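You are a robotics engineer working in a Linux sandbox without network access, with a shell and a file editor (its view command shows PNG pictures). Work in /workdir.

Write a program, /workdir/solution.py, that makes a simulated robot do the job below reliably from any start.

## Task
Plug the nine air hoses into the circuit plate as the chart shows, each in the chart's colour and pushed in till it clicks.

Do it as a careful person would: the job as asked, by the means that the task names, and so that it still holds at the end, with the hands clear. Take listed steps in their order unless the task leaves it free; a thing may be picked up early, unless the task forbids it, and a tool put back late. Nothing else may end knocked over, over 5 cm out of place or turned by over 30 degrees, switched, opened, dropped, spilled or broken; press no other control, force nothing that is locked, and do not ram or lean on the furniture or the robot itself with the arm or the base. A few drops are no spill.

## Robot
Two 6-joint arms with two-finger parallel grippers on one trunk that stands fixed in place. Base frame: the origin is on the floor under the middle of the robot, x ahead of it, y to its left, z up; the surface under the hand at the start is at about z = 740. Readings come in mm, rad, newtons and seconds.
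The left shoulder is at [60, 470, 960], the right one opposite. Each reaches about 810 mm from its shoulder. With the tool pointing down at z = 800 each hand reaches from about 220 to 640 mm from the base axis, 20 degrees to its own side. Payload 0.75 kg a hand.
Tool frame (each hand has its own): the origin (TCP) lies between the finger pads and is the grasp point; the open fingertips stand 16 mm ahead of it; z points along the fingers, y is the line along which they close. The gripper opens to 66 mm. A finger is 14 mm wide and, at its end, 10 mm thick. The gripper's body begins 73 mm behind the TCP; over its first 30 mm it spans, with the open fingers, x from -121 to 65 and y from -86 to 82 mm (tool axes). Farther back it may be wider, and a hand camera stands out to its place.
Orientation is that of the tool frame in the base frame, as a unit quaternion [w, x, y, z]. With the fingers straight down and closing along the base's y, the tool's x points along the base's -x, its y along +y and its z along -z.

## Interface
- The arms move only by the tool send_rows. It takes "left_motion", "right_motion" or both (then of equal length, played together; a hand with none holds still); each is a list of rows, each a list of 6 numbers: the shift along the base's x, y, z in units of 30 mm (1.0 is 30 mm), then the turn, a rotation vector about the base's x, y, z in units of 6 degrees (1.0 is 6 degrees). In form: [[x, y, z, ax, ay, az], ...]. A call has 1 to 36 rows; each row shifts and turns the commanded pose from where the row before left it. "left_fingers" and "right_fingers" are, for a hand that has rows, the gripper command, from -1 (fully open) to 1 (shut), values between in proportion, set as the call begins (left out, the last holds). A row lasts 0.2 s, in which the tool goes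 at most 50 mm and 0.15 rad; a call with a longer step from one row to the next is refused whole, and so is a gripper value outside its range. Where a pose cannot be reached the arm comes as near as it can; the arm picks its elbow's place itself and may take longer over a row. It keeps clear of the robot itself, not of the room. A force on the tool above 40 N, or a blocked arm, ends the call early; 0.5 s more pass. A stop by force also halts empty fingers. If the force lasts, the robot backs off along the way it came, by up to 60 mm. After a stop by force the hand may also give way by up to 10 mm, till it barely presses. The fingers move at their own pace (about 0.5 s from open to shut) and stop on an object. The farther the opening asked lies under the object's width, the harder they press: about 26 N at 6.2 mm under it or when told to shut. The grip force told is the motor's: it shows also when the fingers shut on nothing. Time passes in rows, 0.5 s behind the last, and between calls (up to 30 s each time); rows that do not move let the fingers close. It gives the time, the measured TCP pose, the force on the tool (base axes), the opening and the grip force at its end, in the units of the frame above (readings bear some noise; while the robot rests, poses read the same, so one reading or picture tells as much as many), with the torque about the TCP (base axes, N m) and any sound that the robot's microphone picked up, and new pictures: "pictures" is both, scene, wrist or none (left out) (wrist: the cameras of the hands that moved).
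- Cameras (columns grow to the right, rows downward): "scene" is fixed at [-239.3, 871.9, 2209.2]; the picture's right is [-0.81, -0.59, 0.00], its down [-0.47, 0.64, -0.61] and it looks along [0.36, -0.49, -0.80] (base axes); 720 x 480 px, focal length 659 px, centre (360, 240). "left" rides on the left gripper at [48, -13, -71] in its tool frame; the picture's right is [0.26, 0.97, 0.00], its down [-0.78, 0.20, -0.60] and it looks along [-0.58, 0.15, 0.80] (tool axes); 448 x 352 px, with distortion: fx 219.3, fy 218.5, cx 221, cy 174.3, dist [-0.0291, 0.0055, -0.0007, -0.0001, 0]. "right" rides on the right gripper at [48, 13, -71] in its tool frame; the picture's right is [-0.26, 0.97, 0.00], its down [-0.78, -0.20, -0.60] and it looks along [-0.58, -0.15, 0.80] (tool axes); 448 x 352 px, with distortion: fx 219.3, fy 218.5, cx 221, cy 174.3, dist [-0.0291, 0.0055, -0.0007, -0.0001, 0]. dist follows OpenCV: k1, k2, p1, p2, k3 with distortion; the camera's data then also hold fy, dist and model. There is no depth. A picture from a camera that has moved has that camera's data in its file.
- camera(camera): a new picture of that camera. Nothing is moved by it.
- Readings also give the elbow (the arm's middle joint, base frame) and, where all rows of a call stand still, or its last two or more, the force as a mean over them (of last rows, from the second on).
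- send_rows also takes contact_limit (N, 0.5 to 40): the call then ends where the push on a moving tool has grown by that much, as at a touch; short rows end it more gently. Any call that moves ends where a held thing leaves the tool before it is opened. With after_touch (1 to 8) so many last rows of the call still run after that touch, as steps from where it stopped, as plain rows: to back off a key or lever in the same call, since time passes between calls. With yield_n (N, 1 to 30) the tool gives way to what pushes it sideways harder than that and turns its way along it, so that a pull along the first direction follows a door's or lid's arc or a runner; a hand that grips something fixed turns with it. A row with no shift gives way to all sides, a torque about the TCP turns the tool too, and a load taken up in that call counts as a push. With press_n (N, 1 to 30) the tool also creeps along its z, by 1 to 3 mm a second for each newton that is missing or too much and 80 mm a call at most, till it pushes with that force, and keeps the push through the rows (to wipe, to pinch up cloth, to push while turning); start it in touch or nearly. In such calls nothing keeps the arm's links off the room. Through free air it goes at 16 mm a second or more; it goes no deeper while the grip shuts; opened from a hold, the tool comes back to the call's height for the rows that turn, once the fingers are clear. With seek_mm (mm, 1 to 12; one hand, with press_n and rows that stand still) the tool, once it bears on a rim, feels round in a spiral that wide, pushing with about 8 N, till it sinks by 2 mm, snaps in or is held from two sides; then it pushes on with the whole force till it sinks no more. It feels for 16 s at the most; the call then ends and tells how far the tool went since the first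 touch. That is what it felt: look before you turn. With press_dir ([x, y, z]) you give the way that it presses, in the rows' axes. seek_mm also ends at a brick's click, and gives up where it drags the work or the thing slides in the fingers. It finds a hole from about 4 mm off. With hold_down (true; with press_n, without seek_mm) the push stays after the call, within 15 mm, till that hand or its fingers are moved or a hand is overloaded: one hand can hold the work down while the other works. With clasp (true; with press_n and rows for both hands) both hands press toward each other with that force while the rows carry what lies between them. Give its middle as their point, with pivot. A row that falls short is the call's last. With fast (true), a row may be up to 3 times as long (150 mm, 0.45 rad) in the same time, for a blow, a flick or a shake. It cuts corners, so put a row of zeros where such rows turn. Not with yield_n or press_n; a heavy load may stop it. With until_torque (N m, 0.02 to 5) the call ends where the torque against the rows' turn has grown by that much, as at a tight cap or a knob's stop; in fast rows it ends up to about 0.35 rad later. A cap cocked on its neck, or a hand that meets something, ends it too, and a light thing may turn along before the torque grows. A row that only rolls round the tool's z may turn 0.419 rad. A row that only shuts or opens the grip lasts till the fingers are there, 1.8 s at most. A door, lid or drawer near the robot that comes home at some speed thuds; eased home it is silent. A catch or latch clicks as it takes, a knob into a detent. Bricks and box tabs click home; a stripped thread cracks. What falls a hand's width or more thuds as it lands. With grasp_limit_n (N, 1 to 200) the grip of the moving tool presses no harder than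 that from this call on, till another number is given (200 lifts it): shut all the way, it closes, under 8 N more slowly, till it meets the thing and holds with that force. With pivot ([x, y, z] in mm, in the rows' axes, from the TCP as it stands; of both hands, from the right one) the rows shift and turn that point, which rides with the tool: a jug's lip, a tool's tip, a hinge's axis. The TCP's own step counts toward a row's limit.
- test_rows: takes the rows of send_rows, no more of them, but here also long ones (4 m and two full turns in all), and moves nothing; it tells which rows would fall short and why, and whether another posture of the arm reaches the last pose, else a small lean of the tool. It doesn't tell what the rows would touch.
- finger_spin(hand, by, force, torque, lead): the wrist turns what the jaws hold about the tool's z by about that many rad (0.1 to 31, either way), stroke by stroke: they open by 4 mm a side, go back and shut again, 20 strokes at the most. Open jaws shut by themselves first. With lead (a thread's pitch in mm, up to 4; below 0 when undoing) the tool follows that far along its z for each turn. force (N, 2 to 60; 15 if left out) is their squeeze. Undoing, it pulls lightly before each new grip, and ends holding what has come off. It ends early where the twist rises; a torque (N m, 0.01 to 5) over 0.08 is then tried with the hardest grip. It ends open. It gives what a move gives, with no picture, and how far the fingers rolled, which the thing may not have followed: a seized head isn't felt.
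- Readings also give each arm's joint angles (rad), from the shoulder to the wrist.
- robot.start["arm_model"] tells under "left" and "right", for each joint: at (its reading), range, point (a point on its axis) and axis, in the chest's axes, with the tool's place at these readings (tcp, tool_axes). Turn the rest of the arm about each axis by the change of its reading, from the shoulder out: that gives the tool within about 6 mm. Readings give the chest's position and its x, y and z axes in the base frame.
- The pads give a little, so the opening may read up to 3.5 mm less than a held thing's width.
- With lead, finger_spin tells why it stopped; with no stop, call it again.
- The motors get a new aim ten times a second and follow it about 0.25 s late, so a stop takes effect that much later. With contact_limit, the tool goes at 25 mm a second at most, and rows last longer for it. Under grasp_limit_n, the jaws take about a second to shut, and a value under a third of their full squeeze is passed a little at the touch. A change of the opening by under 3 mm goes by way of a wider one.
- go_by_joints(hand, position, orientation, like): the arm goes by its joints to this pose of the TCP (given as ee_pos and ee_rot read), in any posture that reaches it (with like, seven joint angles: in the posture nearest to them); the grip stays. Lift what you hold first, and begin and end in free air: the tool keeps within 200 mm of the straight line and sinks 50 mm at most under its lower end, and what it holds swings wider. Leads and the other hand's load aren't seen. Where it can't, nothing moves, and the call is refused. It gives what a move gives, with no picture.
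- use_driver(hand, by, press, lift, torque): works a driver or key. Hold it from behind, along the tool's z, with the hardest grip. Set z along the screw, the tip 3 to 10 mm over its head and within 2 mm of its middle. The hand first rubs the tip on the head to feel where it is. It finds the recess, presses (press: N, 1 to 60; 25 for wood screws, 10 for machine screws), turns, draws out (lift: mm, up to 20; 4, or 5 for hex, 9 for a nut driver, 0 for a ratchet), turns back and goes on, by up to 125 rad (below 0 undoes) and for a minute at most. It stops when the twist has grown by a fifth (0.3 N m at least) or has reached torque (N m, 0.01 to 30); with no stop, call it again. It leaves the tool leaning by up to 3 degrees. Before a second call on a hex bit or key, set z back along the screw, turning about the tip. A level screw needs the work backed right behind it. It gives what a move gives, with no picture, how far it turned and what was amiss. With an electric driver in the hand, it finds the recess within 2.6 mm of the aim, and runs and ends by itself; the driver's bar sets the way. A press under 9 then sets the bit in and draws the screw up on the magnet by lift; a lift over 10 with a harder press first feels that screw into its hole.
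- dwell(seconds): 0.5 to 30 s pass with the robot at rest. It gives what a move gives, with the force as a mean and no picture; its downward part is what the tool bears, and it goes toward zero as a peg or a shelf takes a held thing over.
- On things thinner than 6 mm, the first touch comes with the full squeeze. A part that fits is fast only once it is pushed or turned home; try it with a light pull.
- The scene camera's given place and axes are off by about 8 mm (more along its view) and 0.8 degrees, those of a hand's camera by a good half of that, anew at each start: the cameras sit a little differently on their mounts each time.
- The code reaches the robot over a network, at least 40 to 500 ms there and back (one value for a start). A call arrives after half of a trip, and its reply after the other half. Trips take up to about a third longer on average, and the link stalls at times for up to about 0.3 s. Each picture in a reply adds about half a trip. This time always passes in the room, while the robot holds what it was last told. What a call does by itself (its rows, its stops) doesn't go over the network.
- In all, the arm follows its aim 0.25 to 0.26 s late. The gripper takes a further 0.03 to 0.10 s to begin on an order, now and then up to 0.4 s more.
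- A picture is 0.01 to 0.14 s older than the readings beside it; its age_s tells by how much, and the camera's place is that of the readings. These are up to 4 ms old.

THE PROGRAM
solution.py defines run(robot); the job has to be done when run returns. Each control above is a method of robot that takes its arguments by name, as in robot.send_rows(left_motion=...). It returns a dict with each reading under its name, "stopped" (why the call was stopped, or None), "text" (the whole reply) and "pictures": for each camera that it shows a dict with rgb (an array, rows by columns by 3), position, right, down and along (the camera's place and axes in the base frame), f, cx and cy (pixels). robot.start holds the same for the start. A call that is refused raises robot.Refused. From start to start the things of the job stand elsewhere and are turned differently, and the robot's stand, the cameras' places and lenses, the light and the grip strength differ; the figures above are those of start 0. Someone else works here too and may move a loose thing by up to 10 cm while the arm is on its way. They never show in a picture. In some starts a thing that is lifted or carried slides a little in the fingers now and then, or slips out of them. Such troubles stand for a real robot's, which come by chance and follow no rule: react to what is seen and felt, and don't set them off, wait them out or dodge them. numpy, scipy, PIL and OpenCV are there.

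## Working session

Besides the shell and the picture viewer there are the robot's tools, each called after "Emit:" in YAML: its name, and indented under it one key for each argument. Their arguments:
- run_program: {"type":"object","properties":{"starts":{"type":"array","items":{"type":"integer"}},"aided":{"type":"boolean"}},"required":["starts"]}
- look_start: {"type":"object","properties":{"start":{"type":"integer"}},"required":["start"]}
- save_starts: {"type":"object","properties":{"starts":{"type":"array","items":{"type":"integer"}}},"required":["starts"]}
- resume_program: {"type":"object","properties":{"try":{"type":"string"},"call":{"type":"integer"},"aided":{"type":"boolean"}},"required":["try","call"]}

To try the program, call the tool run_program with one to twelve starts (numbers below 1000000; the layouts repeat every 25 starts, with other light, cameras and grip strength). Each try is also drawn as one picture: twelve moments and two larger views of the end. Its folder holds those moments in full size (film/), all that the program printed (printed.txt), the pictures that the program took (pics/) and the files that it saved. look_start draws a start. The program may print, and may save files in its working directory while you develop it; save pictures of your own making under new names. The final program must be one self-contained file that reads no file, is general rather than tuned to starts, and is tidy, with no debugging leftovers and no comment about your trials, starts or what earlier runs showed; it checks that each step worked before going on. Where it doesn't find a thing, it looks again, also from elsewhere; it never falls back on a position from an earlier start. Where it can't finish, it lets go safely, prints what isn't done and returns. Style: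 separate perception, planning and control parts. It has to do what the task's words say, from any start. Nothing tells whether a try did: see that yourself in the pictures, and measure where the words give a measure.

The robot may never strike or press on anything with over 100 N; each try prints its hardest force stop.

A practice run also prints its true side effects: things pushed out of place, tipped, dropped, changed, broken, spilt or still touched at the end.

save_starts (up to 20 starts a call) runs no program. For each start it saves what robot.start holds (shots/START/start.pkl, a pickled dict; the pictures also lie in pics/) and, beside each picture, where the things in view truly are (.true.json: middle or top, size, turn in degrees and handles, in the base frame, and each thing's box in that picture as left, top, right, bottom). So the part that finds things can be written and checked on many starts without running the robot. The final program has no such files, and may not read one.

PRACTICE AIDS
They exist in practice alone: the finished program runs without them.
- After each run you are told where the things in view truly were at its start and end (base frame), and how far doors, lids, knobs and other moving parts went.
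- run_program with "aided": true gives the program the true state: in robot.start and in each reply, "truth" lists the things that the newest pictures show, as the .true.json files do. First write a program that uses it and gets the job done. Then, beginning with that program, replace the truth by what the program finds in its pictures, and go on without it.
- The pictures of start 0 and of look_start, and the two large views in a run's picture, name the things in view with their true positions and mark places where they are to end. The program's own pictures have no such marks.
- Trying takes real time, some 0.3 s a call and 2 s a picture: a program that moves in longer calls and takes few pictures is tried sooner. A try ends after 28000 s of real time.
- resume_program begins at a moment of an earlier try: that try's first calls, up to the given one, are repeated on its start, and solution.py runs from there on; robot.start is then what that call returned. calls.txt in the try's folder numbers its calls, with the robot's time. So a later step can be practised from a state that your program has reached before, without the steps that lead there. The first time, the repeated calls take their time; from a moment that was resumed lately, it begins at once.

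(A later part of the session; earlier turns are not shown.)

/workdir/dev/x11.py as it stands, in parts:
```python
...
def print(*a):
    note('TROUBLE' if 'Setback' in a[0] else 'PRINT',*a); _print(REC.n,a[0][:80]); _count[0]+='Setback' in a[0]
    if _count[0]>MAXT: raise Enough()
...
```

```bash
cd /workdir; cat src/c_plugs.py
```

```text
# =============================================================================
# Perception: plugs and hoses
# =============================================================================

# The barrel's outline as (place along the axis, radius); the pin is at the positive end.
BARREL_PROFILE = [(-BARREL_HALF, BARREL_RADIUS - 2.1), (2.2 - BARREL_HALF, BARREL_RADIUS),
                  (BARREL_HALF - 1.3, BARREL_RADIUS), (BARREL_HALF, BARREL_RADIUS - 1.3)]


class Plug:
    """The middle of a plug's barrel and the direction in which its pin points."""

    def __init__(self, centre, axis, quality=0.0, doubtful=False):
        self.centre = np.array(centre, float)
        self.axis = unit(axis)
        self.quality = quality      # the share of its outline that the pictures bear out
        self.doubtful = doubtful    # no hose is clearly seen to leave just one of its ends

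    def point(self, along):
        return self.centre + np.multiply.outer(along, self.axis)

    @property
    def tip(self):
        return self.point(BARREL_HALF + PIN_LENGTH)

    @property
    def tail(self):
        return self.point(-BARREL_HALF - FERRULE_LENGTH)

    def carried(self, pose):
        """The same plug, given in the frame `pose`, in that frame's parent."""
        return Plug(pose.to_world(self.centre), pose.R @ self.axis, self.quality)

    def reversed(self):
        return Plug(self.centre, -self.axis, self.quality)

    def surface(self):
        across = CIRCLE[:, :2] @ np.array(perpendiculars(self.axis))
        return np.vstack([self.point(along) + radius * across for along, radius in BARREL_PROFILE])


def outline(picture, plug, count=48):
    """Evenly spread points of the barrel's silhouette and their outward normals in the picture."""
    points = plug.surface()
    hull = cv2.convexHull(picture.project(points).astype(np.float32), returnPoints=False)[:, 0]
    points = points[np.r_[hull, hull[0]]]
    pixels = picture.project(points)
    run = np.r_[0, np.cumsum(np.linalg.norm(np.diff(pixels, axis=0), axis=1))]
    marks = (np.arange(count) + 0.5) * run[-1] / count
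    spread = np.stack([np.interp(marks, run, coordinate) for coordinate in points.T], 1)
    tangents = np.diff(pixels, axis=0)[np.clip(np.searchsorted(run, marks) - 1, 0, len(hull) - 1)]
    normals = tangents[:, ::-1] * [1, -1] / (np.linalg.norm(tangents, axis=1, keepdims=True) + 1e-9)
    outward = np.sign(np.sum(normals * (picture.project(spread) - pixels.mean(0)), axis=1))
    return spread, normals * outward[:, None]


def find_edges(picture, colour, pixels, normals, reach):
    """How far along each normal the colour ends; NaN where it does not within `reach` pixels."""
    offsets = np.arange(-reach - 3, reach + 3.1, 0.5)
    lines = pixels[:, None] + offsets[None, :, None] * normals[:, None]
    purity, colours = sample(picture.purity(colour), lines), sample(picture.colours, lines)
    drop = (purity[:, :-12] + purity[:, 3:-9] - purity[:, 9:-3] - purity[:, 12:]) / 2
    best = np.argmax(drop - 0.25 * (offsets[6:-6] / reach) ** 2, axis=1)
    rows = np.arange(len(pixels))
    window = colours[rows[:, None], best[:, None] + np.arange(1, 12)]
    contrast = window[:, 0] - window[:, -1]
    strength = np.sum(contrast ** 2, axis=1)
    inside = np.einsum('nkc,nc->nk', window - window[:, -1:], contrast) / (strength[:, None] + 1e-6)
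    edge = offsets[best + 1] + 0.5 * (np.clip(inside, 0, 1).sum(1) - 0.5)
    seen = (drop[rows, best] > 0.3) & (strength > 12 ** 2) & np.all((pixels > 2) & (pixels < picture.size - 3), 1)
    return np.where(seen, edge, np.nan)


def fit_plug(pictures, colour, guess, prior, reach=6):
    """Fit the barrel's silhouette to the pictures. prior(plug) lists errors in standard deviations."""
    plug = guess
    for span in (reach, reach, 4, 3, 3):
        edges = []
        for picture in pictures:
            points, normals = outline(picture, plug)
            pixels = picture.project(points)
            offsets = find_edges(picture, colour, pixels, normals, span)
            seen = np.isfinite(offsets)
            edges.append((picture, points[seen] - plug.centre, normals[seen],
                          (pixels + offsets[:, None] * normals)[seen]))
        turns = np.array(perpendiculars(plug.axis))

        def moved(x):
            return Plug(plug.centre + x[:3], rotation(x[3:] @ turns) @ plug.axis)

        def misfit(x):
            turn = rotation(x[3:] @ turns)
            return np.concatenate([np.sum((picture.project(plug.centre + x[:3] + arms @ turn.T) - found) * normals, 1)
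                                   for picture, arms, normals, found in edges])

        step = robust_fit(lambda x: misfit(x) / (span / 6), [8, 8, 8, 0.3, 0.3], 3, lambda x: prior(moved(x)))
        agreeing = np.sum(np.abs(misfit(step)) < 1.0)
        plug = moved(step)
    plug.quality = agreeing / (48 * len(pictures))
    return plug


def barrel_blobs(picture, colour):
    """Thick patches of a hose's colour: centre pixel, long direction, width and length in pixels."""
    mask = (cv2.GaussianBlur(picture.purity(colour), (0, 0), 0.7) > 0.55).astype(np.uint8)
    mask = ndimage.binary_fill_holes(mask, np.ones((3, 3))) & (
        cv2.morphologyEx(mask, cv2.MORPH_CLOSE, np.ones((5, 5), np.uint8)) > 0)
    thickness = cv2.distanceTransform(mask.astype(np.uint8), cv2.DIST_L2, cv2.DIST_MASK_PRECISE)
    unclaimed, blobs = thickness.copy(), []
    while unclaimed.max() > 2.2 and len(blobs) < 30:
        row, column = np.unravel_index(unclaimed.argmax(), unclaimed.shape)
        radius = float(unclaimed[row, column])
        labels, _ = ndimage.label(unclaimed > 0.62 * radius, np.ones((3, 3)))
        core = labels == labels[row, column]
        body = cv2.distanceTransform((~core).astype(np.uint8), cv2.DIST_L2, 5) < 0.62 * radius + 0.5
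        unclaimed[cv2.dilate(body.astype(np.uint8), np.ones((3, 3), np.uint8)) > 0] = 0
        pixels = np.argwhere(body & mask)[:, ::-1].astype(float)
        variances, directions = np.linalg.eigh(np.cov(pixels.T))
        blobs.append((pixels.mean(0), directions[:, 1], 2 * radius - 0.5, np.sqrt(12 * variances[1])))
    return blobs


def hose_evidence(picture, colour, plug):
    """How clearly a hose of the colour leaves the plug's tail, from 0 to 1."""
    across = unit(np.cross(plug.axis, plug.centre - picture.pose.p))
    fans = [plug.tail + np.outer(np.arange(3, 16, 2), unit(slant * across - plug.axis))
            for slant in np.linspace(-0.5, 0.5, 9)]
    return float(sample(picture.purity(colour), picture.project(np.array(fans))).mean(1).max())


def pin_forward(pictures, colour, plug):
    """The plug turned so that its hose leaves the tail, which is seldom the lower end."""
    margin = np.mean([hose_evidence(picture, colour, plug) - hose_evidence(picture, colour, plug.reversed())
                      for picture in pictures]) - 0.6 * plug.axis[2]
    return Plug(plug.centre, plug.axis if margin > 0 else -plug.axis, plug.quality, abs(margin) < 0.4)


def lying_prior(plug):
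    return np.array([(plug.centre[2] - TABLE_Z - BARREL_RADIUS - 0.5) / 1.5, plug.axis[2] / 0.05])


def lying_plugs(picture, colour):
    """The plugs of a colour that lie on the table."""
    plugs = []
    for pixel, direction, width, length in barrel_blobs(picture, colour):
        centre, ahead = picture.on_level([pixel, pixel + direction], TABLE_Z + BARREL_RADIUS)
        size = width * picture.depth(centre) / picture.focal[0] / (2 * BARREL_RADIUS)
        if 0.7 < size < 1.4 and length > 1.1 * width:
            plug = fit_plug([picture], colour, Plug(centre, ahead - centre), lying_prior, 4)
            plug = fit_plug([picture], colour, pin_forward([picture], colour, plug), lying_prior, 3)
            whole = picture.shows(plug.point(np.array([-BARREL_HALF, BARREL_HALF]))).all()
            if whole and plug.quality > 0.6 and abs(plug.axis[2]) < 0.35:
                plugs.append(pin_forward([picture], colour, plug))
    return plugs


def hose_stretches(picture, colour, plug):
    """The straight stretches of the hose that leaves a lying plug, each given as a plug lying in its place."""
    labels, _ = ndimage.label(picture.purity(colour) > 0.4, np.ones((3, 3)))
    pixels = np.argwhere(labels)
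    if not len(pixels):
        return []
    points, labels = picture.on_level(pixels[:, ::-1], TABLE_Z + 3), labels[tuple(pixels.T)]
    start = np.linalg.norm(points - plug.point(-BARREL_HALF - FERRULE_LENGTH - 12), axis=1) < 12
    points, found = points[np.isin(labels, labels[start])], []
    for point in points:
        if all(norm(point - other.centre) > 10 for other in found):
            near = points[np.linalg.norm(points - point, axis=1) < 15, :2]
            variances, directions = np.linalg.eigh(np.cov(near.T, bias=True))
            if variances[0] < 2.3 ** 2 and variances[1] > 7.5 ** 2:
                found.append(Plug(np.r_[near.mean(0), TABLE_Z + BARREL_RADIUS], np.r_[directions[:, 1], 0]))
    return found


def near_prior(expected, shift, turn):
    return lambda plug: np.r_[(plug.centre - expected.centre) / shift, (plug.axis - expected.axis) / turn]


def looks_like(picture, plug, other):
    """Whether two plugs are the same, given that a picture says little about distance."""
    sight, apart = other.centre - picture.pose.p, plug.centre - other.centre
    return norm(np.cross(unit(sight), apart)) < 10 and norm(apart) < 0.3 * norm(sight)


def loose_plugs(pictures, colour, seated):
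    """The plugs of a colour, in any position, that two pictures from different places show besides the `seated` ones."""
    plugs, origins = [], np.array([picture.pose.p for picture in pictures])
    for blobs in itertools.product(*(barrel_blobs(picture, colour) for picture in pictures)):
        rays = np.array([picture.rays([blob[0], blob[0] + blob[1]]) for picture, blob in zip(pictures, blobs)])
        depths = np.linalg.lstsq(rays[:, 0].T * [1, -1], origins[1] - origins[0], rcond=None)[0]
        points = origins + depths[:, None] * rays[:, 0]
        sizes = depths * [blob[2] for blob in blobs] / pictures[0].focal[0] / (2 * BARREL_RADIUS)
        if norm(points[0] - points[1]) < 8 and norm(points[0] - origins[0]) < 350 and np.all((sizes > 0.65) & (sizes < 1.5)):
            sight, across = unit(rays[0, 0]), unit(rays[0, 1] - rays[0, 0])
            guesses = [Plug(points.mean(0), np.cos(tilt) * across + np.sin(tilt) * sight) for tilt in (-1, -0.5, 0, 0.5, 1)]
            plug = max((fit_plug(pictures, colour, guess, near_prior(guess, 10, 1), 4) for guess in guesses),
                       key=lambda fit: fit.quality)
            plug = pin_forward(pictures, colour, plug)
            plugs.append(pin_forward(pictures, colour, fit_plug(pictures, colour, plug, near_prior(plug, 10, 1), 3)))
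    return [plug for plug in plugs if plug.quality > 0.67
            and not any(all(looks_like(picture, plug, other) for picture in pictures) for other in seated)]


def shows_barrel(picture, colour, plug):
    """Whether a picture has the colour all over the pin's half of a barrel, which hides the mouth of its port."""
    across = unit(np.cross(plug.axis, plug.centre - picture.pose.p))
    points = plug.point(np.linspace(0, BARREL_HALF, 6)) + np.multiply.outer([[-3.5], [0], [3.5]], across)
    coloured = sample(picture.purity(colour), picture.project(points)) > 0.35
    return picture.shows(points).all() and coloured.mean() > 0.85


def trace_neck(pictures, colour, plug):
    """The first stretch of a plug's hose, as points 2 mm apart from its tail on."""
    sides, marks = np.array(perpendiculars(plug.axis)), np.arange(-1.95, 2, 0.13) + 0.01
    bends = np.array([bend for bend in itertools.product(marks, marks) if norm(bend) < 2.2])
    runs = np.arange(2, 39, 2.0)
    spreads = np.array([np.clip((runs - first) / length, 0, 1) for first, length in ((0, 38), (8, 22), (8, 12), (16, 12))])
    angles = np.linalg.norm(bends, axis=1)[:, None, None]
    turns = angles * spreads
    steps = np.sin(turns)[..., None] * (bends @ sides / angles[:, 0])[:, None, None] - np.cos(turns)[..., None] * plug.axis
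    curves = plug.tail + 2.0 * np.cumsum(steps, axis=2)
    score = -0.1 * np.sum((bends - sides @ UP) ** 2, axis=1)[:, None] - [0, 0.01, 0.02, 0.02]
    for picture in pictures:
        tinted = cv2.GaussianBlur(picture.purity(colour), (0, 0), 2.5)
        score += np.stack([sample(tinted, picture.project(curves[:, index])).mean(1) for index in range(len(spreads))], 1)
    return np.vstack([plug.tail, curves[np.unravel_index(score.argmax(), score.shape)]])


def neck_place(pictures, colour, plug, distance):
    """Where to pinch a plug's hose: a distance behind the barrel's middle, or nearer if the hose bends away before."""
    neck = trace_neck(pictures, colour, plug)
    behind = 2.0 * np.arange(1, len(neck)) + BARREL_HALF + FERRULE_LENGTH
    straight = -np.diff(neck, axis=0) @ plug.axis / 2 > np.cos(0.8)
    return neck[1:][(behind <= distance - 6) | (behind <= distance) & straight][-1]


def trace_hose(pictures, colour, plug, anchor):
    """A hose's course from a loose plug to a seated one, as points 2 mm apart, and how well the pictures bear it out."""
    random, length = np.random.default_rng(0), HOSE_LENGTH[colour]
    t, k = np.linspace(0, 1, 33)[:, None], np.arange(6)
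    blend = np.array([1, 5, 10, 10, 5, 1]) * t ** k * (1 - t) ** (5 - k)
    distances = [ndimage.distance_transform_edt(picture.purity(colour) < 0.45).astype(np.float32) for picture in pictures]

    def curves(shapes):
        """Bezier curves; a shape has the lengths of the two handles and the shifts of the two inner points."""
        first, last = plug.tail - np.abs(shapes[:, :1]) * plug.axis, anchor.tail + np.abs(shapes[:, 1:2]) * UP
        inner = [0.7 * a + 0.3 * b + shift for a, b, shift in ((first, last, shapes[:, 2:5]), (last, first, shapes[:, 5:]))]
        return blend @ np.stack(np.broadcast_arrays(plug.tail, first, *inner, last, anchor.tail), 1)

    def scores(points, blur):
        steps = np.diff(points, axis=1)
        sizes = np.linalg.norm(steps, axis=2)
        bending = np.sum(np.sum(np.diff(steps / sizes[..., None], axis=1) ** 2, axis=2) / sizes[:, 1:], axis=1)
        support = np.mean([np.exp(-sample(distance, picture.project(points[:, 1:])) / blur)
                           for picture, distance in zip(pictures, distances)], axis=0)
        return np.sum(support * sizes, axis=1) / sizes.sum(1) - ((sizes.sum(1) - length) / 50) ** 2 - 0.5 * bending

    shapes = np.r_[45, 45, [0, 0, 25] * 2] + random.normal(size=(2700, 8)) * np.r_[15, 15, [45] * 6]
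    for blur in np.geomspace(8, 1.5, 10):
        merits = np.concatenate([scores(curves(part), blur) for part in np.split(shapes, len(shapes) // 900)])
        best = shapes[np.argsort(-merits)[:60]]
        shapes = np.vstack([best, np.repeat(best, 14, axis=0) + random.normal(size=(840, 8)) * 2 * blur])
    points = curves(best[:1])[0]
    run = np.r_[0, np.cumsum(np.linalg.norm(np.diff(points, axis=0), axis=1))]
    return np.stack([np.interp(np.arange(0, run[-1], 2), run, values) for values in points.T], 1), float(merits.max())


def with_hose(pictures, colour, plug, anchor):
    """A loose plug, turned so that a hose leads from its tail to the anchor; that hose, and how well it is borne out."""
    options = [(either, *trace_hose(pictures, colour, either, anchor)) for either in (plug, plug.reversed())]
    margin = options[0][2] - options[1][2] + 0.1 * (not plug.doubtful)
    plug, hose, merit = options[int(margin < 0)]
    return Plug(plug.centre, plug.axis, plug.quality, abs(margin) < 0.05), hose, merit


def believed(tilt):
    """A picture says little about a tilt towards the camera, so only a large one is believed."""
    return tilt ** 3 / (tilt ** 2 + 0.1 ** 2)


def guess_plugs(picture, colour):
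    """Plugs that would explain the thick patches of a colour, placed by their apparent size, pin down."""
    guesses = []
    for pixel, direction, width, length in barrel_blobs(picture, colour):
        if width > 7 and length < 3.5 * width:
            ray, ahead = picture.rays([pixel, pixel + direction])
            centre = picture.pose.p + ray * 2 * BARREL_RADIUS * picture.focal[0] / width * np.sqrt(norm(ray))
            edge_on = unit(np.cross(ray, ahead))
            guesses.append(Plug(centre, edge_on[2] * edge_on - UP if length > 1.3 * width else -UP))
    return guesses


def farther(plug, eye):
    """The same plug somewhat farther along the line of sight."""
    return Plug(plug.centre + 0.13 * (plug.centre - eye), plug.axis)


def hanging_plug(picture, colour, expected, tolerance, seated=()):
    """The plug, none of the `seated` ones, that hangs within `tolerance` mm of where it is expected, or None."""
    def fit(guess):
        free = fit_plug([picture], colour, guess, lambda plug: plug.axis[:2] / 0.15)
        tilt = believed(free.axis @ ahead)
        start = Plug(free.centre, free.axis + (tilt - free.axis @ ahead) * ahead)
        return fit_plug([picture], colour, start, lambda plug: (plug.axis[None] @ ahead - tilt) / 0.01, 3)

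    ahead = unit((expected.centre - picture.pose.p) * [1, 1, 0])
    plugs = [fit(guess) for guess in [expected] + guess_plugs(picture, colour)
             if norm(guess.centre - expected.centre) < tolerance + 30]
    plugs += [fit(farther(plug, picture.pose.p))        # a hose behind a barrel makes it seem larger
              for plug in plugs if 0.45 < plug.quality < 0.75]
    return max((plug for plug in plugs if plug.quality > 0.5 and norm(plug.centre - expected.centre) < tolerance
                and not any(looks_like(picture, plug, other) for other in seated)),
               key=lambda plug: plug.quality - norm(plug.centre - expected.centre) / 100, default=None)


def fit_held(picture, colour, tool, expected):
    """The plug between the fingers, in the tool's frame, fitted from where it is expected there."""
    def fit(start, axis, spread):
        def prior(plug):
            local = plug.carried(tool.inverse())
            slip = local.centre - expected.centre
            return np.r_[local.centre[1] / 0.7, local.axis[1] / 0.02, slip @ expected.axis / 6,
                         np.cross(slip, expected.axis)[1] / 1.5, np.cross(local.axis, axis)[1] / spread]

        return fit_plug([picture], colour, start.carried(tool), prior).carried(tool.inverse())

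    kept = fit(expected, expected.axis, 0.008)
    if kept.quality < 0.6:
        kept = max([kept] + [fit(Plug(expected.point(slip), expected.axis), expected.axis, 0.008) for slip in (-5, 5)],
                   key=lambda plug: plug.quality - 0.015 * norm(plug.centre - expected.centre))
    free = fit(kept, expected.axis, 0.1)
    turned = fit(free, about_y(believed(np.cross(expected.axis, free.axis)[1])) @ expected.axis, 0.008)
    return turned if turned.quality > 0.55 else kept


def held_plug(picture, colour, tool, expected):
    """The plug between the fingers, in the tool's frame; where it fits poorly, their very tips may have caught it."""
    plug = fit_held(picture, colour, tool, expected)
    if plug.quality < 0.55:
        beyond = fit_held(picture, colour, tool, farther(expected, CAMERA_SEAT))
        if beyond.quality > plug.quality + 0.12:
            return beyond
    return plug
```

```bash
cd /workdir; cat > dev/v6.py <<'EOF'
import sys,glob,cv2,numpy as np,os
run=sys.argv[1]; ims=[]
for f in sorted(glob.glob(f'/workdir/runs/{run}/pics/*.png'),key=lambda f:int(os.path.basename(f).split('_')[0])):
    im=cv2.resize(cv2.imread(f)[::-1,::-1],(150,118),interpolation=cv2.INTER_AREA); im=np.clip(im*1.3,0,255).astype(np.uint8)
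    cv2.putText(im,os.path.basename(f)[:-4][:5],(2,11),0,.4,(0,255,255)); ims.append(im)
N=13
cv2.imwrite(f'/workdir/v/all_{run}.png',np.vstack([np.hstack((ims+[0*ims[0]]*N)[i:i+N]) for i in range(0,len(ims),N)])); print(len(ims))
EOF
for s in 169 171 173; do python3 dev/v6.py 039_start$s; done
```

```text
129
117
130
```

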